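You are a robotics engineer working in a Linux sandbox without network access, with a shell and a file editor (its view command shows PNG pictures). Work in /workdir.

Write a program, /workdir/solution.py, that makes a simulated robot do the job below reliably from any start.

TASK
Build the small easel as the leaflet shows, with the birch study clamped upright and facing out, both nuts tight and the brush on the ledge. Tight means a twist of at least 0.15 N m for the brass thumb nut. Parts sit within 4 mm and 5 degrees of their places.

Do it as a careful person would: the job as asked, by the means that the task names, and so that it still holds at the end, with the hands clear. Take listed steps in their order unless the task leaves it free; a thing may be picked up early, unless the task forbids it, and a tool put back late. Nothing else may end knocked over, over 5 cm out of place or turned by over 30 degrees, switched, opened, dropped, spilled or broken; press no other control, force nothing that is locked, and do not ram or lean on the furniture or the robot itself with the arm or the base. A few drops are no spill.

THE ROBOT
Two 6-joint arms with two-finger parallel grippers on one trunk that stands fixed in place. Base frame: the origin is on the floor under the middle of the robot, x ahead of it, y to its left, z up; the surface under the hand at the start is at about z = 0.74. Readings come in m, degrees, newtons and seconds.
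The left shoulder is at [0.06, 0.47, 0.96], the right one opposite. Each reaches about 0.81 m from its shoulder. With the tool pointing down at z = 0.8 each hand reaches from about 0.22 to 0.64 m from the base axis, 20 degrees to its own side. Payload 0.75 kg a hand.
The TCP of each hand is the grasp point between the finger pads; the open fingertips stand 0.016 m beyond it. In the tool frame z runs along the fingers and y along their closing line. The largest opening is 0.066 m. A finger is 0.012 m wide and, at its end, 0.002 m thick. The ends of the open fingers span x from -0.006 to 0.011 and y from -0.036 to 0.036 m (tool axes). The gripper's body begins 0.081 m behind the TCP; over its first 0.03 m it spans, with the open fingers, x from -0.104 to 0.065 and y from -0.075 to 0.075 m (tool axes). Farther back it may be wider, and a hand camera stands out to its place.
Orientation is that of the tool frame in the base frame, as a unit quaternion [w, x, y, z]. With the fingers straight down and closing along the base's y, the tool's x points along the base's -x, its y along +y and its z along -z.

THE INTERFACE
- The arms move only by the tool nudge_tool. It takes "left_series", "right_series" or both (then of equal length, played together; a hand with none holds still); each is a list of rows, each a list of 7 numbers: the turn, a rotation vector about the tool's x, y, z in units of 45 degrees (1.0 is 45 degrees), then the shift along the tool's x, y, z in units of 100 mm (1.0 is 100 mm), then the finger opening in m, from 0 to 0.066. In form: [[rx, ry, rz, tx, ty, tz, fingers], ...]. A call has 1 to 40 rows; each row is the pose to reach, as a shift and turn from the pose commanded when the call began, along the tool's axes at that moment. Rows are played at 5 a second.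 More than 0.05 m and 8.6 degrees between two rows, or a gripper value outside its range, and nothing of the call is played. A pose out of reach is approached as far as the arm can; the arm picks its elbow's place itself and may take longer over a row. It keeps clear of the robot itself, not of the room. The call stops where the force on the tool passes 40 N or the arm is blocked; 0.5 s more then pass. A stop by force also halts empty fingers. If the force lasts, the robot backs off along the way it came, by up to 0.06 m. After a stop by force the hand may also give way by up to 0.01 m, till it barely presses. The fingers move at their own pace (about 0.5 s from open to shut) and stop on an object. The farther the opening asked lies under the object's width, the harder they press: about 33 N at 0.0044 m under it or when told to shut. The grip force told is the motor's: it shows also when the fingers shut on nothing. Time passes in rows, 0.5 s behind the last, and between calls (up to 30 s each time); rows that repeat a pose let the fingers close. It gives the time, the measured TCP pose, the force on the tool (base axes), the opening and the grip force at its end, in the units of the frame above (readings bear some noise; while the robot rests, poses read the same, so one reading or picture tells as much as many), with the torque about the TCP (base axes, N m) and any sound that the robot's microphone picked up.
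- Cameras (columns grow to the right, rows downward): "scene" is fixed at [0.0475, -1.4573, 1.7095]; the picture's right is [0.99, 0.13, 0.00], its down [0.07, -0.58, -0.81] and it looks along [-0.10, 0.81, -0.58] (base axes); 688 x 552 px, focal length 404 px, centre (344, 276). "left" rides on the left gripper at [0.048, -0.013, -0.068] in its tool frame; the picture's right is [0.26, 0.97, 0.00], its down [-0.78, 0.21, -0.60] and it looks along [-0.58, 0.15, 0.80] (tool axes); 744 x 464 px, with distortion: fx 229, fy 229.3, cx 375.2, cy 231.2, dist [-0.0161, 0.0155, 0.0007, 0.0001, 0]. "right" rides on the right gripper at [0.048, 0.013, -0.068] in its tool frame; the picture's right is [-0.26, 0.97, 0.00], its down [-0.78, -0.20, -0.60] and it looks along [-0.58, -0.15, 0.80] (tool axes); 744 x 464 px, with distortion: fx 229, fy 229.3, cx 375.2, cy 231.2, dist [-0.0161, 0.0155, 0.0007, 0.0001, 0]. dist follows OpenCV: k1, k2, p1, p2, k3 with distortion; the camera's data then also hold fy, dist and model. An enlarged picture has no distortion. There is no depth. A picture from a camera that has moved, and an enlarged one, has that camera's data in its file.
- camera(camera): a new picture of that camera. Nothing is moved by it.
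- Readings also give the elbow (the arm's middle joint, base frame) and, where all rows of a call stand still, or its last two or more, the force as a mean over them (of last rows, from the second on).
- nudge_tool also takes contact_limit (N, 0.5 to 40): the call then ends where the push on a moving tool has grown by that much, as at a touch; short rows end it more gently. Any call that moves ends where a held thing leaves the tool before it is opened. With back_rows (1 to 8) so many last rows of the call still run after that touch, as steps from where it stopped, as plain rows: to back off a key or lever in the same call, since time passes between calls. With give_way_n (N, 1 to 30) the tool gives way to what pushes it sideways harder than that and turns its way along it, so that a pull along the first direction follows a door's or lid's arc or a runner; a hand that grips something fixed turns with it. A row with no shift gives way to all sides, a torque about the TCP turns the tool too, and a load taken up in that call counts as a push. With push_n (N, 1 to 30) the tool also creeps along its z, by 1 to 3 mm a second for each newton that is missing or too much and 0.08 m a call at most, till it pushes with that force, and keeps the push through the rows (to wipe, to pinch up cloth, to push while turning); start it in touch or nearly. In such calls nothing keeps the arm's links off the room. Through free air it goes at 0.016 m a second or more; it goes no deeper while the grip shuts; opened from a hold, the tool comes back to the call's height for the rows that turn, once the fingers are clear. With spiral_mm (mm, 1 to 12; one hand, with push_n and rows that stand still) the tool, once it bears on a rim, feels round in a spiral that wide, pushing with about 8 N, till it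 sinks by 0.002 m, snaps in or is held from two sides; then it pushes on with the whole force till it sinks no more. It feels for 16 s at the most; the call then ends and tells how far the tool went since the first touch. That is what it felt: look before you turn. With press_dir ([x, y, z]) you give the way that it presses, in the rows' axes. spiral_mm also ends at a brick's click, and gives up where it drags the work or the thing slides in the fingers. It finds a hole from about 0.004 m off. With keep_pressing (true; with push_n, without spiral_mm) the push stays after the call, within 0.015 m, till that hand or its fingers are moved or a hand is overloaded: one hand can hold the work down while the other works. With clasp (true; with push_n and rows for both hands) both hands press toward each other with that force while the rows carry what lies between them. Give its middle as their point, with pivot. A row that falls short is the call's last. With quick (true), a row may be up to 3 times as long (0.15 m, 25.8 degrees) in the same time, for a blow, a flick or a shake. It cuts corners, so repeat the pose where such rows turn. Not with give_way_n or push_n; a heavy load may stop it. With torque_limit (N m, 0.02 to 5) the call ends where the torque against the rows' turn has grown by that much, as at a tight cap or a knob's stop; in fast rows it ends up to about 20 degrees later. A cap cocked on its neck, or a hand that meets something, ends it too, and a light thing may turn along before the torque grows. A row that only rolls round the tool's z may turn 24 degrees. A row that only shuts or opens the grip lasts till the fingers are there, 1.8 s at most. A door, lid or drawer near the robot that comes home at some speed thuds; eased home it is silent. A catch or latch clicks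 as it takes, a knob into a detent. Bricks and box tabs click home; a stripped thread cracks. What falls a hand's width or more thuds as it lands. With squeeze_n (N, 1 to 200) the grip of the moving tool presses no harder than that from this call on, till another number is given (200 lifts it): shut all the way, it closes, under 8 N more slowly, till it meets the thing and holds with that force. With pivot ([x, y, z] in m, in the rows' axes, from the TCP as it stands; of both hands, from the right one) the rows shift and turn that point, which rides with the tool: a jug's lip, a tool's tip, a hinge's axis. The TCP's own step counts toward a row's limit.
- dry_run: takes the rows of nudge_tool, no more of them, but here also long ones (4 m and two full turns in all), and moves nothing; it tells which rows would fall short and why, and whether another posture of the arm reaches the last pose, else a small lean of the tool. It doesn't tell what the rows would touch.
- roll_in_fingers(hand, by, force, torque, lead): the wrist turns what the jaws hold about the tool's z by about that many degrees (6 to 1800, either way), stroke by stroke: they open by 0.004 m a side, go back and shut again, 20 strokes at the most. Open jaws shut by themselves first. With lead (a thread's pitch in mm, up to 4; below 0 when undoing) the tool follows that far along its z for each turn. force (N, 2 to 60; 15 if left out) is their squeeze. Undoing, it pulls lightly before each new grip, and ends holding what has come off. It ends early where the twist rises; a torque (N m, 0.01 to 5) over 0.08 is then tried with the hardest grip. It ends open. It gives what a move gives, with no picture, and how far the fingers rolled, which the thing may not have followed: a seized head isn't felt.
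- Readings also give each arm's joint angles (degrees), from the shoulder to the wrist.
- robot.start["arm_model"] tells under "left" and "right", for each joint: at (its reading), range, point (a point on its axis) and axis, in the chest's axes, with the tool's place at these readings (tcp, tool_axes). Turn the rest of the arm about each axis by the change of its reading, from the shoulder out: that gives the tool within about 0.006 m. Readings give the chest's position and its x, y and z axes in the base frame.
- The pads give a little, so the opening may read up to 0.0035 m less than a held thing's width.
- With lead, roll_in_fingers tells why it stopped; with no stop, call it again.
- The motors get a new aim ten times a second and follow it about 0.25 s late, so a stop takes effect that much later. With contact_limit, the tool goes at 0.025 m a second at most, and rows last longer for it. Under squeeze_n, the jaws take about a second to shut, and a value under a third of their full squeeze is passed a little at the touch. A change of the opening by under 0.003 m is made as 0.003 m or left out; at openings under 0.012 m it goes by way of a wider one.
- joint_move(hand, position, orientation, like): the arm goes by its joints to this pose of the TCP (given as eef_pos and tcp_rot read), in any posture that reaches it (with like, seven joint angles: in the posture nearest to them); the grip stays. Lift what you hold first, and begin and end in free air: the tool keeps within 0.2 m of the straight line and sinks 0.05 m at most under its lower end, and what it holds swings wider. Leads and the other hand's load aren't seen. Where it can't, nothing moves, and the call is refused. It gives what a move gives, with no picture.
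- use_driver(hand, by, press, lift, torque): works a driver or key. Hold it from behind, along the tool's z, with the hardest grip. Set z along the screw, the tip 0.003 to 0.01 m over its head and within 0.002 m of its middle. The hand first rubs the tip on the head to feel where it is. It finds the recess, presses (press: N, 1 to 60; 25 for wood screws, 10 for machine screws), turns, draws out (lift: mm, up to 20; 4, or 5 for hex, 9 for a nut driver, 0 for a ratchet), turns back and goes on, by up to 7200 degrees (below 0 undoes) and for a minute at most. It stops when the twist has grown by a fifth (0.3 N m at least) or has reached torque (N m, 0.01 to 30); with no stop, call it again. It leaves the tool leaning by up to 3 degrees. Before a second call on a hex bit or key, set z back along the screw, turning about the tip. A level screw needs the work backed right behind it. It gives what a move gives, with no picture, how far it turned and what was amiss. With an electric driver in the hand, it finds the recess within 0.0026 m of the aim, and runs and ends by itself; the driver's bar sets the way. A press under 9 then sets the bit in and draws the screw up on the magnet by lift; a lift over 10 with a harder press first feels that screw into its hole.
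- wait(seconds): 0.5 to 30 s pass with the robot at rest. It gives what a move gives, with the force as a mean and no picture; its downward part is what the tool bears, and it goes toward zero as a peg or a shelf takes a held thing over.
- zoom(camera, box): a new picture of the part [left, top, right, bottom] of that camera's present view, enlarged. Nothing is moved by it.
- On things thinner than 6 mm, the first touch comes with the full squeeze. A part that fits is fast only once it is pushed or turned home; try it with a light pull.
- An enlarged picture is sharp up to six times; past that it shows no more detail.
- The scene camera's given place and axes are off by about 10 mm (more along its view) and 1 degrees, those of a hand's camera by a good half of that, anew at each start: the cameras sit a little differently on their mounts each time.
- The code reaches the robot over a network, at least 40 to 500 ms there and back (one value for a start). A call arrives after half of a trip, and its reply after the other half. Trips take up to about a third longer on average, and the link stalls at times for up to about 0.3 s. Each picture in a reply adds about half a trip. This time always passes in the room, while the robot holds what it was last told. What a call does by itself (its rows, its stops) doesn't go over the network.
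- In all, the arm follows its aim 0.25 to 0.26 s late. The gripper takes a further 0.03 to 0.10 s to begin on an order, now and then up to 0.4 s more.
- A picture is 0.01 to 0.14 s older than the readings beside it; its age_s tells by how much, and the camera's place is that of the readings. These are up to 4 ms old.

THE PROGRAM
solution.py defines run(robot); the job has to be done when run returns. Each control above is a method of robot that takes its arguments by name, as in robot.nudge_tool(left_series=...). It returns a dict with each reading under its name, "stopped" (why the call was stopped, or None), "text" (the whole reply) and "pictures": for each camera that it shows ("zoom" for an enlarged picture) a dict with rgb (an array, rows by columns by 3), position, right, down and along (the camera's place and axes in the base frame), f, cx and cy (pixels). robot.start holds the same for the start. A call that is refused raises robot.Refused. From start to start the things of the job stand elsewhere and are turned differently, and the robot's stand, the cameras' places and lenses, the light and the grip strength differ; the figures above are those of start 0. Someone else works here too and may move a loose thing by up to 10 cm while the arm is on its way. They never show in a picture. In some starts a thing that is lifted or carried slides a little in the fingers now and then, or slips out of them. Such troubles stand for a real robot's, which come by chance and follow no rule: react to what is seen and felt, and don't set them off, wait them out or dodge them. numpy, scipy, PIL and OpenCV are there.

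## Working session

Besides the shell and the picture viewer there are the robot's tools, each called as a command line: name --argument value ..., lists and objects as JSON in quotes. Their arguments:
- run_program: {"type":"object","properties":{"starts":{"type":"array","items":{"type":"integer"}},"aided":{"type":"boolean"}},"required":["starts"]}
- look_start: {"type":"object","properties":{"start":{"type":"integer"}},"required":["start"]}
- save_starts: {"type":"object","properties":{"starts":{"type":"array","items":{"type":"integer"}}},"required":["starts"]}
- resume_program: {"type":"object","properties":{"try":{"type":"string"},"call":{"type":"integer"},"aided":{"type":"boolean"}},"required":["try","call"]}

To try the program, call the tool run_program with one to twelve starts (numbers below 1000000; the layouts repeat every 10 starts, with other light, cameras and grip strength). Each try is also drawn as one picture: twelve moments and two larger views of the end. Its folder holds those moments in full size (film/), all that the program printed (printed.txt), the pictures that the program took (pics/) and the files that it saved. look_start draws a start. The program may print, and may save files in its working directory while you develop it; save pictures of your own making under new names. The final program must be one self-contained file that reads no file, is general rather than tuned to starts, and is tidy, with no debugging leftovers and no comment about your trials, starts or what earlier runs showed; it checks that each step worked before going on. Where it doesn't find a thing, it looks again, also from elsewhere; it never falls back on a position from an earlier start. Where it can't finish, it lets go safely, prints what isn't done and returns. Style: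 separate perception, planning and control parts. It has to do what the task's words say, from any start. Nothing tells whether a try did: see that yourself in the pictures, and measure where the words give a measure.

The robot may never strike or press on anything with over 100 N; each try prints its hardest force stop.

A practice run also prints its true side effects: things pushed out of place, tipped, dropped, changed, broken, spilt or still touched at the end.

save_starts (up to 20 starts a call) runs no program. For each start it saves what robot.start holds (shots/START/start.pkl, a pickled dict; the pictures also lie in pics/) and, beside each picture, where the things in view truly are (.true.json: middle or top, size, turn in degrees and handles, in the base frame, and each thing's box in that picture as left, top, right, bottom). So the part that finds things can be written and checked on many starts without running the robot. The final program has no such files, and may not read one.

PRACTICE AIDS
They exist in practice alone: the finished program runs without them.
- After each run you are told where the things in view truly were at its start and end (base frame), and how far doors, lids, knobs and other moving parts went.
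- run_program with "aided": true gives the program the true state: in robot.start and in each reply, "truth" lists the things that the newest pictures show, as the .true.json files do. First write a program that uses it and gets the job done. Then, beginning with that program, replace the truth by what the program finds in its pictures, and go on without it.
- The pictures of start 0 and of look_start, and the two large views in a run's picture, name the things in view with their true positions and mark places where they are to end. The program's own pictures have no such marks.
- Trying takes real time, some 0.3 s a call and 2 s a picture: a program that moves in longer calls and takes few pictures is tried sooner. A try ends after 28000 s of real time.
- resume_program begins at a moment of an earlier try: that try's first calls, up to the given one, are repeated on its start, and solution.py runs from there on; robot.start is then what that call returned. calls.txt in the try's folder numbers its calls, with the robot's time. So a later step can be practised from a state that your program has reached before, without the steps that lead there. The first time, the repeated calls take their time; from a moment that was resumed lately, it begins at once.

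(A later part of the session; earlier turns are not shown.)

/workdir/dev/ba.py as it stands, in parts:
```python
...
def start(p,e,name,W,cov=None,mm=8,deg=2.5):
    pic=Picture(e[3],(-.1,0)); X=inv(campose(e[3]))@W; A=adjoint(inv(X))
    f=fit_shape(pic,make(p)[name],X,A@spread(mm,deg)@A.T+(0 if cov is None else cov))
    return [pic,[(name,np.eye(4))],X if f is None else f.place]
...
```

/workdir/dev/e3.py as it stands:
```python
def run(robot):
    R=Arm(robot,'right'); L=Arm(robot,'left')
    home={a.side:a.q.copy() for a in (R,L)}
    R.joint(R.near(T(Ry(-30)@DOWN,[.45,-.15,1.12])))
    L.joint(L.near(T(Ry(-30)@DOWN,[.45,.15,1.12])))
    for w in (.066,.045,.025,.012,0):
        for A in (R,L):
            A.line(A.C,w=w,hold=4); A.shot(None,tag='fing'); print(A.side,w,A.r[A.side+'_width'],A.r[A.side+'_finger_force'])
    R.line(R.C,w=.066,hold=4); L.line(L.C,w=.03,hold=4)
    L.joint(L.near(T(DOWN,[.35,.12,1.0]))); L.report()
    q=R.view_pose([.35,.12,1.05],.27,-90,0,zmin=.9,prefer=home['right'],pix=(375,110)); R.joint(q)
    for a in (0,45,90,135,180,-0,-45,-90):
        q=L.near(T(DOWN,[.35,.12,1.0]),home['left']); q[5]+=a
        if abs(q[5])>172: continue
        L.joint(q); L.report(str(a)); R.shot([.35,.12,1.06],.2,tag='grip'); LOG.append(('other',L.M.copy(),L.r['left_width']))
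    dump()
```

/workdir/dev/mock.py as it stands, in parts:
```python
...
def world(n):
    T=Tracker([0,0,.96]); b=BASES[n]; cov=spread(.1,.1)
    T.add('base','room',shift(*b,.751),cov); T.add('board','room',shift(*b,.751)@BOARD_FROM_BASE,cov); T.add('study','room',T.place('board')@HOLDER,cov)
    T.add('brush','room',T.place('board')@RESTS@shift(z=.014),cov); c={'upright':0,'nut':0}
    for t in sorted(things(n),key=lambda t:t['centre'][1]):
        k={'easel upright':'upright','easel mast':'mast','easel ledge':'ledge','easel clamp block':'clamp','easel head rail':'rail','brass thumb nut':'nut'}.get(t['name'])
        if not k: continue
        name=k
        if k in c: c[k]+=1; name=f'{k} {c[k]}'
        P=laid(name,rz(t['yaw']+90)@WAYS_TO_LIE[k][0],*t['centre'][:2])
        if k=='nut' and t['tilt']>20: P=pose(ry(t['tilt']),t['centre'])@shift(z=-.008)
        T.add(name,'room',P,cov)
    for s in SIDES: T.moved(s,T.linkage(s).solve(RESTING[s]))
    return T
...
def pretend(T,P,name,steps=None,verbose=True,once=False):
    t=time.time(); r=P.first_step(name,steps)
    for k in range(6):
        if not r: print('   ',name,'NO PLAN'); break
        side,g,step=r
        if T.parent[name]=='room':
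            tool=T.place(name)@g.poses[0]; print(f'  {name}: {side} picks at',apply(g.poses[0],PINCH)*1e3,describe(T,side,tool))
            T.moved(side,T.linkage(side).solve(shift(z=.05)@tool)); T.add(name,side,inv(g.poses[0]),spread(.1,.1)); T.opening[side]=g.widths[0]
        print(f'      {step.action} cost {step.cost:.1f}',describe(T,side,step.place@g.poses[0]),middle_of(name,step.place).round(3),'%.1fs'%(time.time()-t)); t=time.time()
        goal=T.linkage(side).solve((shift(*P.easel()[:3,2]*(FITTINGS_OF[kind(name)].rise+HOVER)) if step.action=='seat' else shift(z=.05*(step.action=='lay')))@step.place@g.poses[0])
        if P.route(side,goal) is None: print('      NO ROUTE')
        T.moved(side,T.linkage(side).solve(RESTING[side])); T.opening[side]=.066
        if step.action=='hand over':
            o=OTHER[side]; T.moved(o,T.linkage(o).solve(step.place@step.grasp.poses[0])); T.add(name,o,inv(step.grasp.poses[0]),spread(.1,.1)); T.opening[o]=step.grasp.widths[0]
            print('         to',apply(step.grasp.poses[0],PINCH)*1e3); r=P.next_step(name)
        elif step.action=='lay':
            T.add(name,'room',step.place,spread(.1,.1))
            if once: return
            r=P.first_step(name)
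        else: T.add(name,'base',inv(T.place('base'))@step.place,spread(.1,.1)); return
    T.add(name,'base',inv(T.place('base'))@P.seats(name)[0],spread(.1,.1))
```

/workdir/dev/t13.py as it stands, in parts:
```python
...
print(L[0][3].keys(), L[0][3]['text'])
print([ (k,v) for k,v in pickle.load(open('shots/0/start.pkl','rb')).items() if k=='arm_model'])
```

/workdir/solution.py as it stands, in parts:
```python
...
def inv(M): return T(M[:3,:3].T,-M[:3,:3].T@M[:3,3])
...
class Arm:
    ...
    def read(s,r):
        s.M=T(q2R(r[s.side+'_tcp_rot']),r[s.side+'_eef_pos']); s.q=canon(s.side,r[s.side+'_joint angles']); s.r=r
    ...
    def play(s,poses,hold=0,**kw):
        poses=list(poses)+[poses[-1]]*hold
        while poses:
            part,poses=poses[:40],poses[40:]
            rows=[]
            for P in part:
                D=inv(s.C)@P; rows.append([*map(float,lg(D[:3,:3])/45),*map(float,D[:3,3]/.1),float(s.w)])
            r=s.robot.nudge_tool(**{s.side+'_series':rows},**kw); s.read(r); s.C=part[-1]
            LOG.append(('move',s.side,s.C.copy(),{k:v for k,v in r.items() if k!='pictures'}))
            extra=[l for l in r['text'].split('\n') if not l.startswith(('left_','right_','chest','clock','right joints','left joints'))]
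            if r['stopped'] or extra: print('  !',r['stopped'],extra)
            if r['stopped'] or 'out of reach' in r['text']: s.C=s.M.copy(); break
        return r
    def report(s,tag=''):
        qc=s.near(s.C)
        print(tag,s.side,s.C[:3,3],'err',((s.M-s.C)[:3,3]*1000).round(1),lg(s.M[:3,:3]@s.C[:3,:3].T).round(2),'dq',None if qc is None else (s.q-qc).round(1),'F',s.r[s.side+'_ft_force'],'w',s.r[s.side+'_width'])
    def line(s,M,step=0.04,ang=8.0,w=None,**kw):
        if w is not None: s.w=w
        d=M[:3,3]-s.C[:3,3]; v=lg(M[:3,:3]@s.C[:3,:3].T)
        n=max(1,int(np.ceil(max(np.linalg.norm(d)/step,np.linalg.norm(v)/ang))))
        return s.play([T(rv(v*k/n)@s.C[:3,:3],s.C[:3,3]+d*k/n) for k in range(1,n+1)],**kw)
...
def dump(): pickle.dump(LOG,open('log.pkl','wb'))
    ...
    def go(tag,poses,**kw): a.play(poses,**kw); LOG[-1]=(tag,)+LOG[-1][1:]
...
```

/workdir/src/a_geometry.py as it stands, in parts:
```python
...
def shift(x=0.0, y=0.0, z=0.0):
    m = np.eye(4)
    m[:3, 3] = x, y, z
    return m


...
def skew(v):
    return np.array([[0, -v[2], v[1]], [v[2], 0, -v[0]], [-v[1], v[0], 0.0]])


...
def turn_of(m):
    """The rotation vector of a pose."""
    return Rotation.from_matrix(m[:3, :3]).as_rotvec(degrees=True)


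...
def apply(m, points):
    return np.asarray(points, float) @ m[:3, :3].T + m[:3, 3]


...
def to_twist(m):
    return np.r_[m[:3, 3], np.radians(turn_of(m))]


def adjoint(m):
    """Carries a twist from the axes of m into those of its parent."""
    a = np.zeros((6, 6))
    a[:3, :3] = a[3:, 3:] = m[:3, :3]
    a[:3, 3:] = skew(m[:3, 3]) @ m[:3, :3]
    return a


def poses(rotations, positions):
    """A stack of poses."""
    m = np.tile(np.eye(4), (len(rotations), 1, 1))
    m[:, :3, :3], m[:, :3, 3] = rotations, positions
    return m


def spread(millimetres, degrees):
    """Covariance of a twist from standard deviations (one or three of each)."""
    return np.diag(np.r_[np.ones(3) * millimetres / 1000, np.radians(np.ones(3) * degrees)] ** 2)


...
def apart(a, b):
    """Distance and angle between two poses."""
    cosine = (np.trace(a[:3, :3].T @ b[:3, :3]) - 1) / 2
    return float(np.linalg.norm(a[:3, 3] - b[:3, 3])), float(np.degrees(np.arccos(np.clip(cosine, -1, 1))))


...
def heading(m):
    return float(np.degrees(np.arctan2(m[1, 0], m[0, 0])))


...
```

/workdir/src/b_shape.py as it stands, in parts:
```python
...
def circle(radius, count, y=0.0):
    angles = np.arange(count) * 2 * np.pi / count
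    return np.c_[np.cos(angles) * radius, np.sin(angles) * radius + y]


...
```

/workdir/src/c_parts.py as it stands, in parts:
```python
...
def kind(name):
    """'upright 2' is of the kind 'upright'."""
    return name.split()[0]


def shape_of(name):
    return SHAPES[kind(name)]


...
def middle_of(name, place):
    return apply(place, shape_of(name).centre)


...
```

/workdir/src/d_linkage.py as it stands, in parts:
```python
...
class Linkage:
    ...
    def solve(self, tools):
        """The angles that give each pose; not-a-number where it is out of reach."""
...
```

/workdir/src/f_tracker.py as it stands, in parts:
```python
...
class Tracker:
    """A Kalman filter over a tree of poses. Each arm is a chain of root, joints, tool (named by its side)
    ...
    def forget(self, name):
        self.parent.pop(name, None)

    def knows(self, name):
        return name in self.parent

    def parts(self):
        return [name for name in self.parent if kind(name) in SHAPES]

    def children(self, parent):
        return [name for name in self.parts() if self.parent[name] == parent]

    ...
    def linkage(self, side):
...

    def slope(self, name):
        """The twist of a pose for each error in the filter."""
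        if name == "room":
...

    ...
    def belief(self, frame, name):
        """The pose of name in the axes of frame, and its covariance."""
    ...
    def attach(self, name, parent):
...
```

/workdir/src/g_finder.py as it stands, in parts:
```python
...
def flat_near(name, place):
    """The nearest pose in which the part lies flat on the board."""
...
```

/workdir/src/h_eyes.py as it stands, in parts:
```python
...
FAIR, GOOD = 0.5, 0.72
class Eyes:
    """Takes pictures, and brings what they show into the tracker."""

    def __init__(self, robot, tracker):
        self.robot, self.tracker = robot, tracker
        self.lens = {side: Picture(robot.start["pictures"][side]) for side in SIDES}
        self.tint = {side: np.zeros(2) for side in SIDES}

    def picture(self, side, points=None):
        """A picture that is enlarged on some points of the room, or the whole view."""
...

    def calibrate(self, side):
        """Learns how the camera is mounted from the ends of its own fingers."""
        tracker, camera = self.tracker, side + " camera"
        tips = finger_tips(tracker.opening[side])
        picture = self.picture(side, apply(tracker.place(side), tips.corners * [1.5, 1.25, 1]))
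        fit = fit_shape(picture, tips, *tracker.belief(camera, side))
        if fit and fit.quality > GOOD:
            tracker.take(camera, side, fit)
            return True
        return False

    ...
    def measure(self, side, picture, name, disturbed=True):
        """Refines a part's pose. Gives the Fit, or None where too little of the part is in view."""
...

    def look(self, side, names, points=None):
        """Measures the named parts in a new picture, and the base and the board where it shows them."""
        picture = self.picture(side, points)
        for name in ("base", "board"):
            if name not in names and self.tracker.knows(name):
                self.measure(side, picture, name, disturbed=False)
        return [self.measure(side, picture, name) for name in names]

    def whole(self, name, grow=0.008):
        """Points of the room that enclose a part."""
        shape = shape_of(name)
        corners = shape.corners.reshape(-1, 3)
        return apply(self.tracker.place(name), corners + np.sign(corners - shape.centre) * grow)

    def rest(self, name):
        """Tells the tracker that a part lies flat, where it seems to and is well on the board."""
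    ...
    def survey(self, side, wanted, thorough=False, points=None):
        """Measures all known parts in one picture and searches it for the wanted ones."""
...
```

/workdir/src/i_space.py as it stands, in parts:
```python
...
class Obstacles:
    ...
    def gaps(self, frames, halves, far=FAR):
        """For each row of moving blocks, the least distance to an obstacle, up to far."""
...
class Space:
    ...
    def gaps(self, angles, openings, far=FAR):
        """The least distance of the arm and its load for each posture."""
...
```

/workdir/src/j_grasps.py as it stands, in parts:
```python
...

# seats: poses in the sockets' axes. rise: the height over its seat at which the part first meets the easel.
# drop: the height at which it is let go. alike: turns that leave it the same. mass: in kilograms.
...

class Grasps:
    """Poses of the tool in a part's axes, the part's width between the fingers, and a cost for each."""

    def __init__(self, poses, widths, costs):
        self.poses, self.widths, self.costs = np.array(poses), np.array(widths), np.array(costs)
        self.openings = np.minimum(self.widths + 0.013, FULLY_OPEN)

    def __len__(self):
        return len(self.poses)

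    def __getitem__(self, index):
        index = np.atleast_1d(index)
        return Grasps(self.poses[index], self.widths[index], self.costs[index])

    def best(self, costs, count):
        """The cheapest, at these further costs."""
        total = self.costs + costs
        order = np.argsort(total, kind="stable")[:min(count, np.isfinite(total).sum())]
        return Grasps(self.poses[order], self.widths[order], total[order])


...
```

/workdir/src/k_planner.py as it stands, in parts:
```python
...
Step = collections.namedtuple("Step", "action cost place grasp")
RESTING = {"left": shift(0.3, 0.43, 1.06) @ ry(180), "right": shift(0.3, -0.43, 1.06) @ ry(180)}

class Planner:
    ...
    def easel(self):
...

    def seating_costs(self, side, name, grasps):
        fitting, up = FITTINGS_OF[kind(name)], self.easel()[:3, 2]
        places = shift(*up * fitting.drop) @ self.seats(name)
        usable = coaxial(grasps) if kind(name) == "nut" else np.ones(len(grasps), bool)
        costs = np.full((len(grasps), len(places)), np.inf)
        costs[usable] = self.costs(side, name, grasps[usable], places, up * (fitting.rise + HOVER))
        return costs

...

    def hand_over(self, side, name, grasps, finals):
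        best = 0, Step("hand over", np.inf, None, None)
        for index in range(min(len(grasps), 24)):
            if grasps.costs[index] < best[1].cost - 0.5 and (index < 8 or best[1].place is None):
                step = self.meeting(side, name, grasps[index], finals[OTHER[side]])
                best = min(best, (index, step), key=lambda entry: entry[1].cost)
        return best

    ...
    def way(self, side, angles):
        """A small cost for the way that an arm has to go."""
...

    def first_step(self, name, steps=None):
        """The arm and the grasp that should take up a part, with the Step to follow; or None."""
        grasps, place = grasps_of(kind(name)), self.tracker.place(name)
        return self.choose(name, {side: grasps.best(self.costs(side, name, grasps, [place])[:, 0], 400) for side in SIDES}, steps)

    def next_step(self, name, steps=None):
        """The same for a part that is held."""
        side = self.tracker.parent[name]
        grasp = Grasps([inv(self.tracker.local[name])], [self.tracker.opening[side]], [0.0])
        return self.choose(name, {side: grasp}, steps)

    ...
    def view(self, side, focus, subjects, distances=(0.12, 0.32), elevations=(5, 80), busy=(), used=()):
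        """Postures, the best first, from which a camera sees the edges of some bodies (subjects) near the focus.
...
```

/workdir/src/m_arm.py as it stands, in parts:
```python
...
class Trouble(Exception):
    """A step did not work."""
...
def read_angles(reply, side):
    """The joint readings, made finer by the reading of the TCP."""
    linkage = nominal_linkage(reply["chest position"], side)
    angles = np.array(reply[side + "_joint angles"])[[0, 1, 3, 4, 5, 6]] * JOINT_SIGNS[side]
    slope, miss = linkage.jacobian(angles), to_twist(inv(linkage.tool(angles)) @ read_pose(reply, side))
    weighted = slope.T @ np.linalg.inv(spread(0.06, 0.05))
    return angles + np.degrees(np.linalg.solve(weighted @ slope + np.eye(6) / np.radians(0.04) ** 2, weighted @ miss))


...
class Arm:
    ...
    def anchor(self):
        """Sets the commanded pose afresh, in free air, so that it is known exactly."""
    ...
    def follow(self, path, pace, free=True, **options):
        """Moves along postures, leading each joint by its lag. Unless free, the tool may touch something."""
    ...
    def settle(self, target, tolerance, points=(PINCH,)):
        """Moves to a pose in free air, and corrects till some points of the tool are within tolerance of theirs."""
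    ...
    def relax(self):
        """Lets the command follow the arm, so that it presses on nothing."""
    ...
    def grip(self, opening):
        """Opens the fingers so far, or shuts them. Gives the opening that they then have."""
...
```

```bash
cd /workdir; head -5 runs/010_start2/calls.txt | cut -c1-200; ls runs/010_start2 runs/010_start2/pics | head -30
python - <<'E'
p='/workdir/src/j_grasps.py'; s=open(p).read()
old=s[s.index('# seats: poses in'):s.index('class Grasps:')]
new='''# seats: poses in the sockets' axes. gates: the heights over its seat at which the part meets a hole or a post.
# tips: where along its y it does so. drop: the height at which it is let go. alike: turns that leave it the same.
Fitting = collections.namedtuple("Fitting", "seats gates tips drop alike mass")
HALF_TURNS, BOTH_POSTS = [np.eye(4), rz(180)], (POST_GAP, -POST_GAP)
FITTINGS_OF = {
    "upright": Fitting([shift(0, y, -SOCKET_DEPTH) for y in BOTH_POSTS], [SOCKET_DEPTH], [0], 0, HALF_TURNS, 0.04),
    "ledge": Fitting([np.eye(4)], [0.201, 0.175], BOTH_POSTS, 0, [np.eye(4)], 0.11),
    "mast": Fitting([shift(z=-SOCKET_DEPTH)], [SOCKET_DEPTH + 0.0135], [0], 0, HALF_TURNS, 0.05),
    "study": Fitting([shift(-0.0148, 0, 0.0135)], [0.007], BOTH_POSTS, 0, [np.eye(4)], 0.1),
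    "clamp": Fitting([shift(z=0.1385)], [0.0815], [0], 0, HALF_TURNS, 0.035),
    "rail": Fitting([shift(z=0.175)], [0.045, 0.026], BOTH_POSTS, 0, HALF_TURNS, 0.045),
    "nut": Fitting([shift(0, y, 0.189) for y in BOTH_POSTS], [0.012], [0], 0, [rz(a) for a in range(0, 360, 15)], 0.05),
    "brush": Fitting([shift(-0.0322, 0, 0.0189)], [0.008], BOTH_POSTS, 0.007, [ry(a) for a in range(0, 360, 15)], 0.01),
}
STAND_OFF, LIFT, HOVER = 0.05, 0.05, 0.025


'''
open(p,'w').write(s.replace(old,new))
p='/workdir/src/k_planner.py'; s=open(p).read()
s=s.replace("up * (fitting.rise + HOVER)","up * (fitting.gates[0] + HOVER)")
s=s.replace('''    def seating_costs(self, side, name, grasps):''','''    def over_seat(self, name, seat, height):
        """The pose at a height over a seat (in the base's axes), with the part's holes round the posts as they really stand."""
        tracker = self.tracker
        place, holes, crossings = shift(*self.easel()[:3, 2] * height) @ tracker.place("base") @ seat, [], []
        for post in self.posts(name, seat):
            relative = inv(place) @ tracker.place(post)
            crossings.append(relative[:2, 3] - relative[:2, 2] * relative[2, 3] / relative[2, 2])
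            holes.append((0, POST_GAP * round(crossings[-1][1] / POST_GAP)))
        if not holes:
            return place
        holes, misses = np.array(holes), np.array(crossings) - holes
        yaw = -(holes[:, 1] @ misses[:, 0]) / (holes[:, 1] @ holes[:, 1] + 1e-9)
        return place @ shift(*misses.mean(axis=0)) @ rz(np.degrees(yaw))

    def posts(self, name, seat):
        """The posts that guide a part to its seat (in the base's axes)."""
        tracker, wanted = self.tracker, {"ledge": "upright", "rail": "upright", "nut": "upright", "clamp": "mast"}.get(kind(name))
        posts = [post for post in tracker.children("base") if kind(post) == wanted]
        return [post for post in posts if kind(name) != "nut" or abs(tracker.local[post][1, 3] - seat[1, 3]) < 0.03]

    def seating_costs(self, side, name, grasps):''')
open(p,'w').write(s)
p='/workdir/dev/mock.py'; s=open(p).read(); open(p,'w').write(s.replace('.rise+','.gates[0]+'))
p='/workdir/src/h_eyes.py'; s=open(p).read()
old=s[s.index('    def look(self'):s.index('    def whole(')]
new='''    def look(self, side, names, points, disturbed=True):
        """Measures the named parts in a new picture of some points, and the base where the picture shows it."""
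        picture = self.picture(side, points)
        if "base" not in names:
            self.measure(side, picture, "base", disturbed=False)
        fits = [self.measure(side, picture, name, disturbed) for name in names]
        return [fit.quality if fit else np.nan for fit in fits]

'''
open(p,'w').write(s.replace(old,new))
E
cat > src/n_skills.py <<'E'
# ============================================================================
# CONTROL 2: moving about, looking, and handling a part
# ============================================================================


class Handling:
    def __init__(self, robot):
        self.robot, self.tracker = robot, Tracker(np.round(robot.start["chest position"], 3))
        self.arms = {side: Arm(robot, self.tracker, side) for side in SIDES}
        self.eyes, self.planner = Eyes(robot, self.tracker), Planner(self.tracker)

    # ---- moving about

    def drive(self, side, goals):
        """Goes to the first of some postures to which there is a free way. Tells whether there was one."""
        for goal in goals:
            route = np.isfinite(goal).all() and self.planner.route(side, goal)
            if route:
                if not self.arms[side].follow(route[0], np.interp(route[1], (0.005, FAR), (SLOW, FAST))):
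                    raise Trouble(f"the {side} arm was stopped on its way")
                return True
        return False

    def park(self, side):
        return self.drive(side, self.arms[side].solve(RESTING[side]))

    def travel(self, side, tool):
        """Goes to a pose of the tool, with the other arm sent home if that stands in the way."""
        goals = [self.arms[side].solve(tool)]
        if not (self.drive(side, goals) or self.park(OTHER[side]) and self.drive(side, goals)):
            raise Trouble(f"the {side} arm has no free way")

    def make_way(self, side, tools):
        """Sends the other arm home if it stands near some poses of this one."""
        postures = self.arms[side].solve(np.array(tools))
        space = self.planner.space(side, self.planner.arm(OTHER[side]))
        if space.gaps(postures[np.isfinite(postures).all(axis=1)], FULLY_OPEN).min(initial=FAR) < 0.025:
            self.park(OTHER[side])

    # ---- looking

    def watch(self, side, focus, names=(), busy=(), **options):
        """Brings a camera to where it sees the named parts near a focus, clear of some poses (busy) of the other tool."""
        subjects = [(shape_of(name), self.tracker.place(name)) for name in names]
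        postures = [self.arms[OTHER[side]].solve(tool) for tool in busy]
        bodies = [body for angles in postures if np.isfinite(angles).all() for body in self.planner.arm(OTHER[side], angles)]
        return self.drive(side, self.planner.view(side, focus, subjects, busy=bodies, **options)[:5])

    def calibrate(self, side):
        self.arms[side].anchor()
        seen = []
        for opening in (FULLY_OPEN, 0.03):
            self.arms[side].grip(opening)
            seen.append(self.eyes.calibrate(side))
        return any(seen)

    def find(self, names):
        """Looks over the board from ever new places till the named parts are known."""
        tracker, used = self.tracker, []
        for round_, offset in itertools.product(range(3), (0.2, -0.2, 0.0)):
            missing = [name for name in names if not tracker.knows(name)]
            if not missing:
                return
            middle = tracker.place("board")[:3, 3] if tracker.knows("board") else np.array([0.48, 0, BOARD_TOP])
            focus = middle + EY * offset
            zone = [focus + (x, y, 0) for x in (-0.22, 0.22) for y in (-0.22, 0.22)]
            for side in sorted(SIDES, key=lambda side: abs(SHOULDERS[side][1, 3] - focus[1])):
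                if not tracker.held(side) and self.watch(side, focus, distances=(0.28, 0.36), elevations=(50 - 10 * round_, 90), used=used):
                    used.append(tracker.place(side + " camera")[:3, 3])
                    self.eyes.survey(side, missing, round_ > 0, zone)
                    break
        missing = [name for name in names if not tracker.knows(name)]
        if missing:
            raise Trouble("cannot find: " + ", ".join(missing))

    def sight(self, side, name):
        """Measures a part from where the camera is. Tells whether it was seen."""
        return self.eyes.look(side, [name], self.eyes.whole(name))[0] > FAIR

    def locate(self, name):
        """Measures a part that lies on the board from a good viewpoint, and forgets it if it is not there."""
        middle = middle_of(name, self.tracker.place(name))
        for side in sorted(SIDES, key=lambda side: abs(SHOULDERS[side][1, 3] - middle[1])):
            near = 0.1 + 0.3 * shape_of(name).size.max()
            if not self.tracker.held(side) and self.watch(side, middle, [name], distances=(near, 0.33), elevations=(30, 85)):
                if self.sight(side, name):
                    return
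        self.tracker.forget(name)
        raise Trouble(f"the {name} is not where it was")

    # ---- taking and letting go

    def reach_for(self, side, name, grasp):
        """Brings the open fingers round a part, measuring it on the way."""
        tracker, arm, planned = self.tracker, self.arms[side], self.tracker.place(name)

        def target(back):
            return tracker.place(name) @ grasp.poses[0] @ shift(z=-back)

        if tracker.parent[name] not in SIDES:
            self.make_way(side, [target(0), target(STAND_OFF), shift(z=LIFT) @ target(0)])
        if arm.fingers > grasp.openings[0] + 0.003:
            arm.grip(grasp.openings[0])
        self.travel(side, target(STAND_OFF))
        arm.grip(grasp.openings[0])
        seen = self.sight(side, name)
        if not seen and tracker.parent[name] == "room":
            self.locate(name)
            self.travel(side, target(STAND_OFF))
        if np.linalg.norm(apply(tracker.place(name) - planned, grasp.poses[0][:3, 3])) > 0.015:
            raise Trouble(f"the {name} has moved")
        arm.settle(target(STAND_OFF), 0.004)
        arm.settle(target(0.02), 0.002)
        self.sight(side, name)
        arm.settle(target(0.02), 0.002)
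        arm.settle(target(0), 0.0015)

    def take(self, side, name, grasp):
        self.reach_for(side, name, grasp)
        arm = self.arms[side]
        width = arm.grip(0)
        if not -0.0045 < width - grasp.widths[0] < 0.003:
            self.let_go(side, grasp.openings[0])
            raise Trouble(f"the fingers did not close on the {name}")
        carry = adjoint(grasp.poses[0] @ shift(*PINCH))
        self.tracker.add(name, side, inv(grasp.poses[0]), carry @ spread((2, 0.7, 2), (1.5, 3, 1.5)) @ carry.T)

    def let_go(self, side, opening=None):
        """Opens the fingers and draws them back. What they held stays where it is."""
        tracker, arm, name = self.tracker, self.arms[side], self.tracker.held(side)
        if name:
            arm.relax()
            tracker.attach(name, "room")
        arm.grip(opening or tracker.opening[side] + 0.013)
        arm.line(arm.tool() @ shift(z=-STAND_OFF), free=False)

    def pick_up(self, side, name, grasp):
        self.take(side, name, grasp)
        if not self.arms[side].line(shift(z=LIFT) @ self.arms[side].tool()):
            raise Trouble(f"the {name} did not come up")
        self.sight(side, name)

    def hand_over(self, side, name, step):
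        self.travel(side, step.place @ inv(self.tracker.local[name]))
        self.sight(side, name)
        opening = self.tracker.opening[side] + 0.013
        self.take(OTHER[side], name, step.grasp)
        self.let_go(side, opening)
        self.sight(OTHER[side], name)

    def lay(self, side, name, step):
        tracker, arm = self.tracker, self.arms[side]

        def target(height):
            return shift(z=height) @ step.place @ inv(tracker.local[name])

        self.make_way(side, [target(0), target(LIFT), target(0) @ shift(z=-STAND_OFF)])
        self.travel(side, target(LIFT))
        self.eyes.look(side, ["board", name], self.eyes.whole(name, 0.1))
        arm.settle(target(0.012), 0.002)
        self.sight(side, name)
        arm.line(target(-0.003), CREEP, free=False)
        self.let_go(side)
        tracker.add(name, "room", flat_near(name, tracker.place(name)), shape_of(name).spread(2, 2))
        if not self.sight(side, name):
            self.locate(name)
        self.eyes.rest(name)


E
cat > src/o_seating.py <<'E'
# ============================================================================
# CONTROL 3: seating a part on the easel, with the other hand's camera watching
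# ============================================================================


class Seating:
    """One attempt to lower a held part onto its seat."""

    def __init__(self, handling, name, place):
        self.handling, self.tracker, self.planner, self.name = handling, handling.tracker, handling.planner, name
        self.side, self.fitting = self.tracker.parent[name], FITTINGS_OF[kind(name)]
        self.arm, self.seat = handling.arms[self.side], inv(self.tracker.place("base")) @ place
        self.tips = np.outer(self.fitting.tips, EY)
        self.guides = self.planner.posts(name, self.seat) or ["ledge" if self.tracker.parent.get("ledge") == "base" else "base"]
        self.views = []

    def place(self, height):
        return self.planner.over_seat(self.name, self.seat, height)

    def tool(self, height):
        return self.place(height) @ inv(self.tracker.local[self.name])

    def offsets(self):
        """Where the part's tips are from their seats, in the sockets' axes."""
        tips, axes = apply(self.tracker.place(self.name), self.tips), self.planner.easel()[:3, :3]
        height = ((tips - apply(self.place(0), self.tips)) @ axes)[:, 2].mean()
        return (tips - apply(self.place(height), self.tips)) @ axes + height * EZ

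    def height(self):
        return self.offsets()[:, 2].mean()

    def astray(self):
        """How far the part is off its way down, and by how much it is turned."""
        return np.abs(self.offsets()[:, :2]).max(), apart(self.tracker.place(self.name), self.place(0))[1]

    def doubt(self):
        """How uncertain it is where the part's tips are across their way down."""
        deviations = []
        for guide in self.guides:
            covariance = self.tracker.belief(guide, self.name)[1]
            slopes = [(inv(self.planner.easel()) @ self.tracker.place(self.name))[:2, :3] @ np.c_[np.eye(3), -skew(tip)] for tip in self.tips]
            deviations.append(min(np.linalg.eigvalsh(slope @ covariance @ slope.T)[-1] for slope in slopes) ** 0.5)
        return max(deviations)

    def new_view(self, height):
        """Brings the other hand's camera to a new view of the tips at about this height."""
        watcher, top = OTHER[self.side], self.fitting.gates[0] + HOVER
        busy = [self.tool(level) for level in np.linspace(0, top, 2 + int(top / 0.04))] + [self.tool(0) @ shift(z=-STAND_OFF)]
        near = 0.09 + 0.8 * np.ptp(self.fitting.tips)
        self.handling.watch(watcher, self.place(height)[:3, 3], [self.name] + self.guides, busy, distances=(near, 0.32), used=self.views)
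        self.views.append(self.tracker.place(watcher + " camera")[:3, 3])

    def inspect(self, wide=False):
        """Measures the part and what guides it with both cameras. Tells whether the part was seen."""
        eyes, names = self.handling.eyes, [self.name] + self.guides
        margin = np.array(list(itertools.product((-1, 1), repeat=3))) * (0.07 if wide else 0.04)
        around = (apply(self.tracker.place(self.name), self.tips)[:, None] + margin).reshape(-1, 3)
        own = eyes.look(self.side, names, np.vstack([eyes.whole(self.name), around]))
        other = eyes.look(OTHER[self.side], names, np.vstack([eyes.whole(self.name), around]) if wide else around, not own[0] > FAIR)
        return own[0] > FAIR or other[0] > FAIR

    def line_up(self, height):
        """Holds the part in free air right over its way down."""
        for attempt in range(7):
            tips = apply(self.tracker.local[self.name], np.vstack([self.tips, 0.05 * EZ]))
            self.arm.settle(self.tool(height), 0.0007, tips)
            seen = self.inspect()
            if not seen or self.doubt() > 0.0005 + 0.00015 * attempt:
                self.new_view(height)
            elif self.astray()[0] < 0.0007 + 0.0001 * attempt and self.astray()[1] < 1 + 0.2 * attempt:
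                return
        raise Trouble(f"the {self.name} cannot be lined up")

    def lower(self, height):
        """Lowers the part, which may rub. Tells whether it got there."""
        self.arm.line(self.tool(height), CREEP if self.height() - height < 0.03 else SLOW, free=False)
        self.inspect()
        return self.height() < max(height, 0) + 0.0025

    def levels(self):
        """The heights at which to stop and look on the way down."""
        marks = [gate - 0.008 for gate in self.fitting.gates if gate > 0.015] + [self.fitting.drop - 0.003]
        levels = marks[:1]
        for upper, lower in zip(marks, marks[1:]):
            levels += list(np.linspace(upper, lower, 2 + int((upper - lower) / 0.035))[1:])
        return levels

    def run(self):
        first = self.fitting.gates[0]
        self.handling.make_way(self.side, [self.tool(0), self.tool(first + HOVER), self.tool(0) @ shift(z=-STAND_OFF)])
        self.handling.travel(self.side, self.tool(first + HOVER))
        self.new_view(first)
        self.inspect(wide=True)
        for _ in range(3):
            self.line_up(first + 0.005)
            if all(self.lower(level) or self.lower(level) for level in self.levels()):
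                return
            self.arm.line(self.tool(first + 0.012), free=False)
            self.new_view(first)
            self.inspect(wide=True)
        raise Trouble(f"the {self.name} does not go down")


E
cat > src/p_job.py <<'E'
# ============================================================================
# THE JOB
# ============================================================================


class Job(Handling):
    def seat(self, side, name, step):
        seating = Seating(self, name, step.place)
        seating.run()
        self.let_go(side)
        self.tracker.add(name, "base", seating.seat, shape_of(name).spread(1.5, 1.2))
        for watcher in SIDES:
            self.sight(watcher, name)

    def advance(self, name):
        """Takes one step with a part towards its seat."""
        self.find(["base", name])
        held = self.tracker.parent[name] in SIDES
        plan = self.planner.next_step(name) if held else self.planner.first_step(name)
        if not plan:
            raise Trouble(f"there is no way to handle the {name}")
        side, grasp, step = plan
        if held:
            {"seat": self.seat, "hand over": self.hand_over, "lay": self.lay}[step.action](side, name, step)
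        else:
            self.pick_up(side, name, grasp)

    def recover(self):
        for side in SIDES:
            name = self.tracker.held(side)
            if name and self.tracker.opening[side] < 0.004:
                self.tracker.forget(name)

    def fit(self, name):
        for _ in range(12):
            if self.tracker.parent.get(name) == "base":
                return
            try:
                self.advance(name)
            except Trouble as trouble:
                print("Trouble:", trouble)
                self.recover()
        raise Trouble(f"the {name} is not fitted")

    def prepare(self):
        for side in SIDES:
            self.calibrate(side)
        everything = ["base", "study", *LOOSE_PARTS]
        for side in SIDES:
            self.eyes.survey(side, everything[:1])
        self.find(everything)

    def steps(self):
        yield self.prepare
        for name in ("upright 1", "upright 2", "ledge", "mast", "study", "clamp", "rail"):
            yield functools.partial(self.fit, name)


def run(robot):
    job = Job(robot)
    try:
        for step in job.steps():
            step()
    except Trouble as trouble:
        print("Not done:", trouble)
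E
python - <<'E'
p='/workdir/src/k_planner.py'; s=open(p).read()
s=s.replace('''RESTING = {"left": shift(0.3, 0.43, 1.06) @ ry(180), "right": shift(0.3, -0.43, 1.06) @ ry(180)}''','''RESTING = {side: np.array([shift(x, sign * y, z) @ ry(180) for x, y, z in ((0.3, 0.43, 1.06), (0.3, 0.55, 1.1), (0.38, 0.45, 1.13))])
           for side, sign in zip(SIDES, (1, -1))}''')
open(p,'w').write(s)
p='/workdir/dev/mock.py'; s=open(p).read(); open(p,'w').write(s.replace('RESTING[s]','RESTING[s][0]').replace('RESTING[side]','RESTING[side][0]'))
E
cat > dev/hooks.py <<'E'

# ---------------------------------------------------------------- DEV HOOKS
import pickle,time,base64,zlib,traceback,os
np.set_printoptions(precision=1,suppress=True,linewidth=200)
class Counting:
    def __init__(s,robot,n): s.robot,s.start,s.n,s.clock,s.truth=robot,robot.start,n,0,{}
    def __getattr__(s,name):
        f=getattr(s.robot,name)
        def call(**kw):
            s.n+=1; r=f(**kw); s.clock=r.get('clock',s.clock)
            if r.get('truth'): s.truth=r['truth']
            extra=[l for l in r['text'].split('\n') if not l.startswith(('left_','right_','chest','clock','right joints','left joints','stops so far','truth')) and name not in('zoom','camera')]
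            if extra: log('   !',name,' | '.join(extra)[:600])
            return r
        return call
R=None; LOGF=None; SHOTS=[]; CUR=[None]
def log(*a):
    LOGF.write('%4d %5.0f '%(R.n,R.clock)+' '.join(str(x) for x in a)+'\n'); LOGF.flush()
def short(v):
    if isinstance(v,np.ndarray): return str((v[:3,3]*1e3)) if v.shape==(4,4) else (str(v.round(3)) if v.size<4 else '..')
    if isinstance(v,Grasps): return 'pinch%s z%s y%s'%(apply(v.poses[0],PINCH)*1e3,v.poses[0][:3,2],v.poses[0][:3,1])
    if isinstance(v,Step): return '%s %.1f'%(v.action,v.cost)
    if isinstance(v,float): return '%.4f'%v
    if isinstance(v,(list,tuple)): return '['+','.join(short(x) for x in v[:4])+']'
    return str(v)[:40]
def trace(cls,name,after=None,before=True):
    f=getattr(cls,name)
    def g(self,*a,**k):
        if before: log('>',name,*map(short,a))
        r=f(self,*a,**k)
        if after: after(self,r,*a,**k)
        return r
    setattr(cls,name,g)
def flush_pic():
    if CUR[0] is None: return
    n,side,pic,items,state=CUR[0]; CUR[0]=None
    im=np.clip(pic.rgb,0,255).astype(np.uint8); raw=im.copy(); y=16
    for name,fit in items:
        for u,a in zip(fit.outline.pixels,fit.agree): cv2.circle(im,tuple(int(v) for v in np.rint(u*8)),9,(0,200,0) if a>.3 else (255,0,0),-1,cv2.LINE_AA,3)
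    cv2.putText(im,'%d %s '%(n,side)+' '.join('%s %.2f'%(a,f.quality) for a,f in items),(4,y),0,.5,(255,0,255),1,cv2.LINE_AA)
    cv2.imwrite('v%04d.jpg'%n,im[...,::-1],[1,85])
    if KEEP: pickle.dump((side,pic.f,pic.centre,pic.tint,state),open('v%04d.pkl'%n,'wb'))
    if items: log('    see',side,' '.join('%s %.2f/%d'%(a,f.quality,f.count) for a,f in items))
def state_of(T): return pickle.dumps(T.__dict__)
def new_pic(eyes,pic,side,*a,**k): flush_pic(); CUR[0]=(R.n,side,pic,[],state_of(eyes.tracker))
trace(Eyes,'picture',new_pic,False)
def took(T,r,frame,name,fit):
    if CUR[0]: CUR[0][3].append((name,fit))
trace(Tracker,'take',took,False)
def measured(eyes,fit,side,pic,name,*a,**k):
    if fit is not None and fit.quality<=FAIR and CUR[0]: CUR[0][3].append(('BAD-'+name,fit))
trace(Eyes,'measure',measured,False)
for n in ('look','survey','calibrate'): trace(Eyes,n,lambda *a,**k:flush_pic(),False)
def followed(arm,ok,path,pace,free=True,**k):
    T=arm.tracker; goal=T.linkage(arm.side).tool(path[-1])@T.local[arm.side]; e=(arm.tool()-goal)[:3,3]*1e3
    log('    move',arm.side,'%.0fmm'%(1e3*np.linalg.norm(ARM.tool(path[-1])[:3,3]-ARM.tool(path[0])[:3,3])),'' if free else 'contact','' if ok else 'STOPPED','err',e,'%.1fdeg'%apart(goal,arm.tool())[1],'F',np.array(arm.reply[arm.side+'_ft_force']),'w %.1f'%(1e3*T.opening[arm.side]))
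trace(Arm,'follow',followed,False)
trace(Arm,'grip',lambda a,r,o:log('    grip',a.side,'%.1f -> %.1f'%(o*1e3,r*1e3),a.reply[a.side+'_finger_force']),False)
trace(Arm,'press',lambda a,r,*k:log('    pressed',a.side))
for n in ('park','find','locate','reach_for','let_go','hand_over','lay','watch'): trace(Handling,n)
def inspected(s,r,*a,**k):
    T=s.tracker; g=to_twist(inv(T.local[s.name])) 
    log('  * %s offs'%s.name,(s.offsets()*1e3).ravel(),'turn',turn_of(inv(s.place(0))@T.place(s.name)),'doubt %.2f'%(1e3*s.doubt()),'pinch',apply(inv(T.local[s.name]),PINCH)*1e3,'z',(inv(T.local[s.name])[:3,2]*57.3))
trace(Seating,'inspect',inspected,False)
for n in ('line_up','lower'): trace(Seating,n)
for n in ('first_step','next_step'): trace(Planner,n,lambda p,r,name,*a,**k:log('PLAN',name,short(r) if r else None,r and p.tracker.linkage(r[0]).solve(r[2].place@r[1].poses[0]).round()),False)
def report(job):
    T=job.tracker
    for n in T.children('base'):
        k=FITTINGS_OF[kind(n)]; e=min((inv(SOCKETS@s@a)@T.local[n] for s in k.seats for a in k.alike),key=lambda m:apart(m,np.eye(4))[0]+1e-4*apart(m,np.eye(4))[1])
        log('  = ',n,e[:3,3]*1e3,turn_of(e))
def save(job):
    d={'n':R.n,'T':job.tracker.__dict__,'tint':job.eyes.tint,'lens':{s:(l.f,l.centre,l.size) for s,l in job.eyes.lens.items()},
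       'arms':{s:dict(command=a.command,direction=a.direction,fingers=a.fingers,lag=a.lag.__dict__,reply={k:v for k,v in a.reply.items() if k not in('pictures','arm_model')}) for s,a in job.arms.items()},
       'job':{k:v for k,v in job.__dict__.items() if k not in('robot','tracker','arms','eyes','planner')},'step':STEP[0]}
    pickle.dump(d,open('ck%04d.pkl'%R.n,'wb')); log('CHECKPOINT',R.n)
STEP=[0]
_advance=Job.advance
def advance(job,*a,**k): save(job); return _advance(job,*a,**k)
Job.advance=advance
_init=Trouble.__init__
def tinit(s,*a): log('TROUBLE',*a); _init(s,*a)
Trouble.__init__=tinit
def run(robot):
    global R,LOGF
    LOGF=open('log.txt','w'); t0=time.time()
    if RESUME:
        d=pickle.loads(zlib.decompress(base64.b64decode(RESUME))); R=Counting(robot,d['n'])
        R.start=dict(d['arms']['left']['reply'],pictures={s:dict(f=l[0],cx=l[1][0]+.5,cy=l[1][1]+.5,rgb=np.zeros((l[2][1],l[2][0],3))) for s,l in d['lens'].items()}); R.start['chest position']=[0,0,.96]
        job=Job(R); job.tracker.__dict__.update(d['T']); job.eyes.tint=d['tint']; job.__dict__.update(d['job'])
        for s,a in d['arms'].items(): job.arms[s].lag.__dict__.update(a.pop('lag')); job.arms[s].__dict__.update(a)
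        first=d['step']
    else: R=Counting(robot,0); job=Job(R); first=0
    try:
        if 'experiment' in globals(): experiment(job)
        else:
            for k,step in enumerate(job.steps()):
                if k>=UNTIL: break
                if k>=first: STEP[0]=k; log('STEP',k); save(job); step(); report(job)
            STEP[0]=k+(k<UNTIL)
    except Trouble as t: print('Not done:',t)
    except Exception: log(traceback.format_exc()); print(traceback.format_exc()[-900:])
    flush_pic(); save(job)
    T=job.tracker
    for n in T.parts(): log('END',n,T.parent[n],middle_of(n,T.place(n))*1e3,'%.1f'%heading(T.place(n)))
    print('calls',R.n,'clock',R.clock,'real %.0f'%(time.time()-t0),'cpu %.0f'%time.process_time())
E
cat > dev/build.py <<'E'
"""build.py [final] [until=N] [resume=runs/X/ckN.pkl] [exp=file]"""
import sys,glob,base64,zlib
a=dict(x.split('=') if '=' in x else (x,1) for x in sys.argv[1:])
s=''.join(open(f).read() for f in sorted(glob.glob('/workdir/src/*.py')))
if 'final' not in a:
    s+='\nUNTIL=%s; KEEP=True\nRESUME=%r\n'%(a.get('until',99),base64.b64encode(zlib.compress(open(a['resume'],'rb').read())).decode() if 'resume' in a else '')
    s+=open('/workdir/dev/hooks.py').read()
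    if 'exp' in a: s+=open(a['exp']).read()
compile(s,'solution.py','exec'); open('/workdir/solution.py','w').write(s.rstrip()+'\n'); print(len(s.split('\n')),'lines')
E
cat > dev/v.py <<'E'
"""v.py run n1 n2 ... -> pics/m.png"""
import sys,glob,cv2,numpy as np
d=glob.glob('/workdir/runs/'+sys.argv[1]+'*')[0]; fs=[]
for a in sys.argv[2:]:
    if '-' in a: lo,hi=map(int,a.split('-')); fs+=[f for f in sorted(glob.glob(d+'/v*.jpg')) if lo<=int(f[-8:-4])<=hi]
    else: fs.append(d+'/v%04d.jpg'%int(a))
ims=[cv2.resize(cv2.imread(f),(744,464)) for f in fs]; n=1 if len(ims)==1 else 2 if len(ims)<=6 else 3 if len(ims)<=12 else 4
while len(ims)%n: ims.append(ims[0]*0)
W=np.vstack([np.hstack(ims[k:k+n]) for k in range(0,len(ims),n)]); s=min(1,1750/W.shape[1])
cv2.imwrite('/workdir/pics/m.png',cv2.resize(W,None,fx=s,fy=s,interpolation=cv2.INTER_AREA)); print(len(fs))
E
python dev/build.py until=1
```

```text
1 0.2 s zoom
2 2.0 s joint_move
3 3.4 s nudge_tool
4 5.2 s nudge_tool
5 7.1 s nudge_tool
runs/010_start2:
calls.txt
film
film.png
log.pkl
pics
printed.txt
solution.py

runs/010_start2/pics:
000_left.json
000_left.png
000_right.json
000_right.png
000_scene.json
000_scene.png
001_zoom.json
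001_zoom.png
2277 lines
```

run_program --starts '[0,7]'

```text
start 0: the program ran to its end; ended at 133 s after 67 calls; force stops 0; side effects: none; picture: runs/013_start0/film.png
truly, at the start (base frame, m): easel upright middle [0.475, 0.051, 0.759], turned -92.0 degrees; easel upright middle [0.485, 0.109, 0.759], turned -88.0 degrees; easel mast middle [0.465, 0.157, 0.759], turned -89.0 degrees; easel ledge middle [0.463, -0.33, 0.761], turned -179.0 degrees; birch study middle [0.625, -0.375, 0.813], turned -90.0 degrees; easel clamp block middle [0.565, -0.442, 0.763], turned 113.0 degrees; easel head rail middle [0.46, 0.212, 0.758], turned -1.0 degrees; sable brush middle [0.345, -0.12, 0.765], turned -112.0 degrees; brass thumb nut middle [0.629, 0.217, 0.759], turned -128.0 degrees; brass thumb nut middle [0.621, 0.068, 0.759], turned -179.0 degrees; easel base middle [0.507, -0.12, 0.774], turned -90.0 degrees; easel work board middle [0.49, -0.12, 0.759], turned -90.0 degrees; folded painting t-shirt middle [0.47, 0.415, 0.771], turned -89.0 degrees; folded painting t-shirt middle [0.48, 0.419, 0.75], turned -91.0 degrees
truly, at the end (base frame, m): easel upright middle [0.475, 0.051, 0.759], turned -92.0 degrees; easel upright middle [0.485, 0.109, 0.759], turned -88.0 degrees; easel mast middle [0.465, 0.157, 0.759], turned -89.0 degrees; easel ledge middle [0.463, -0.33, 0.761], turned -179.0 degrees; birch study middle [0.625, -0.375, 0.813], turned -90.0 degrees; easel clamp block middle [0.565, -0.442, 0.763], turned 113.0 degrees; easel head rail middle [0.46, 0.212, 0.758], turned -1.0 degrees; sable brush middle [0.345, -0.12, 0.765], turned -112.0 degrees; brass thumb nut middle [0.629, 0.217, 0.759], turned -128.0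 degrees; brass thumb nut middle [0.621, 0.068, 0.759], turned -179.0 degrees; folded painting t-shirt middle [0.47, 0.415, 0.771], turned -89.0 degrees; easel base middle [0.507, -0.12, 0.774], turned -90.0 degrees; folded painting t-shirt middle [0.48, 0.419, 0.75], turned -91.0 degrees; easel work board middle [0.49, -0.12, 0.759], turned -90.0 degrees; easel leaflet middle [0.857, -0.085, 0.873], turned -83.0 degrees; washing basket middle [0.905, 0.4, 0.782], turned 90.0 degrees
Not done: cannot find: brush, nut 2
calls 67 clock 126.8 real 209 cpu 95

start 7: the program ran to its end; ended at 142 s after 72 calls; force stops 0; side effects: none; picture: runs/013_start7/film.png
truly, at the start (base frame, m): easel upright middle [0.425, 0.101, 0.759], turned -92.0 degrees; easel upright middle [0.435, 0.159, 0.759], turned -88.0 degrees; easel mast middle [0.415, 0.207, 0.759], turned -89.0 degrees; easel ledge middle [0.405, -0.284, 0.761], turned 1.0 degrees; birch study middle [0.575, -0.325, 0.813], turned -90.0 degrees; easel clamp block middle [0.347, -0.451, 0.761], turned 67.0 degrees; easel head rail middle [0.41, 0.262, 0.758], turned -1.0 degrees; sable brush middle [0.295, -0.07, 0.765], turned -107.0 degrees; brass thumb nut middle [0.607, 0.179, 0.759], turned 5.0 degrees; brass thumb nut middle [0.627, -0.096, 0.752], turned -88.0 degrees; easel base middle [0.458, -0.07, 0.774], turned -90.0 degrees; easel work board middle [0.44, -0.07, 0.759], turned -90.0 degrees; folded painting t-shirt middle [0.42, 0.465, 0.771], turned -89.0 degrees; folded painting t-shirt middle [0.43, 0.47, 0.75], turned -91.0 degrees
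truly, at the end (base frame, m): easel upright middle [0.425, 0.101, 0.759], turned -92.0 degrees; easel upright middle [0.435, 0.159, 0.759], turned -88.0 degrees; easel mast middle [0.415, 0.207, 0.759], turned -89.0 degrees; easel ledge middle [0.405, -0.284, 0.761], turned 1.0 degrees; birch study middle [0.575, -0.325, 0.813], turned -90.0 degrees; easel clamp block middle [0.347, -0.451, 0.761], turned 67.0 degrees; easel head rail middle [0.41, 0.262, 0.758], turned -1.0 degrees; sable brush middle [0.295, -0.07, 0.765], turned -107.0 degrees; brass thumb nut middle [0.607, 0.179, 0.759], turned 5.0 degrees; brass thumb nut middle [0.627, -0.096, 0.752], turned -88.0 degrees; easel base middle [0.458, -0.07, 0.774], turned -90.0 degrees; folded painting t-shirt middle [0.42, 0.465, 0.771], turned -89.0 degrees; easel work board middle [0.44, -0.07, 0.759], turned -90.0 degrees; folded painting t-shirt middle [0.43, 0.47, 0.75], turned -91.0 degrees; easel leaflet middle [0.795, 0.023, 0.873], turned -104.0 degrees; washing basket middle [0.855, 0.45, 0.782], turned 90.0 degrees
calls 72 clock 139.3 real 216 cpu 94
```

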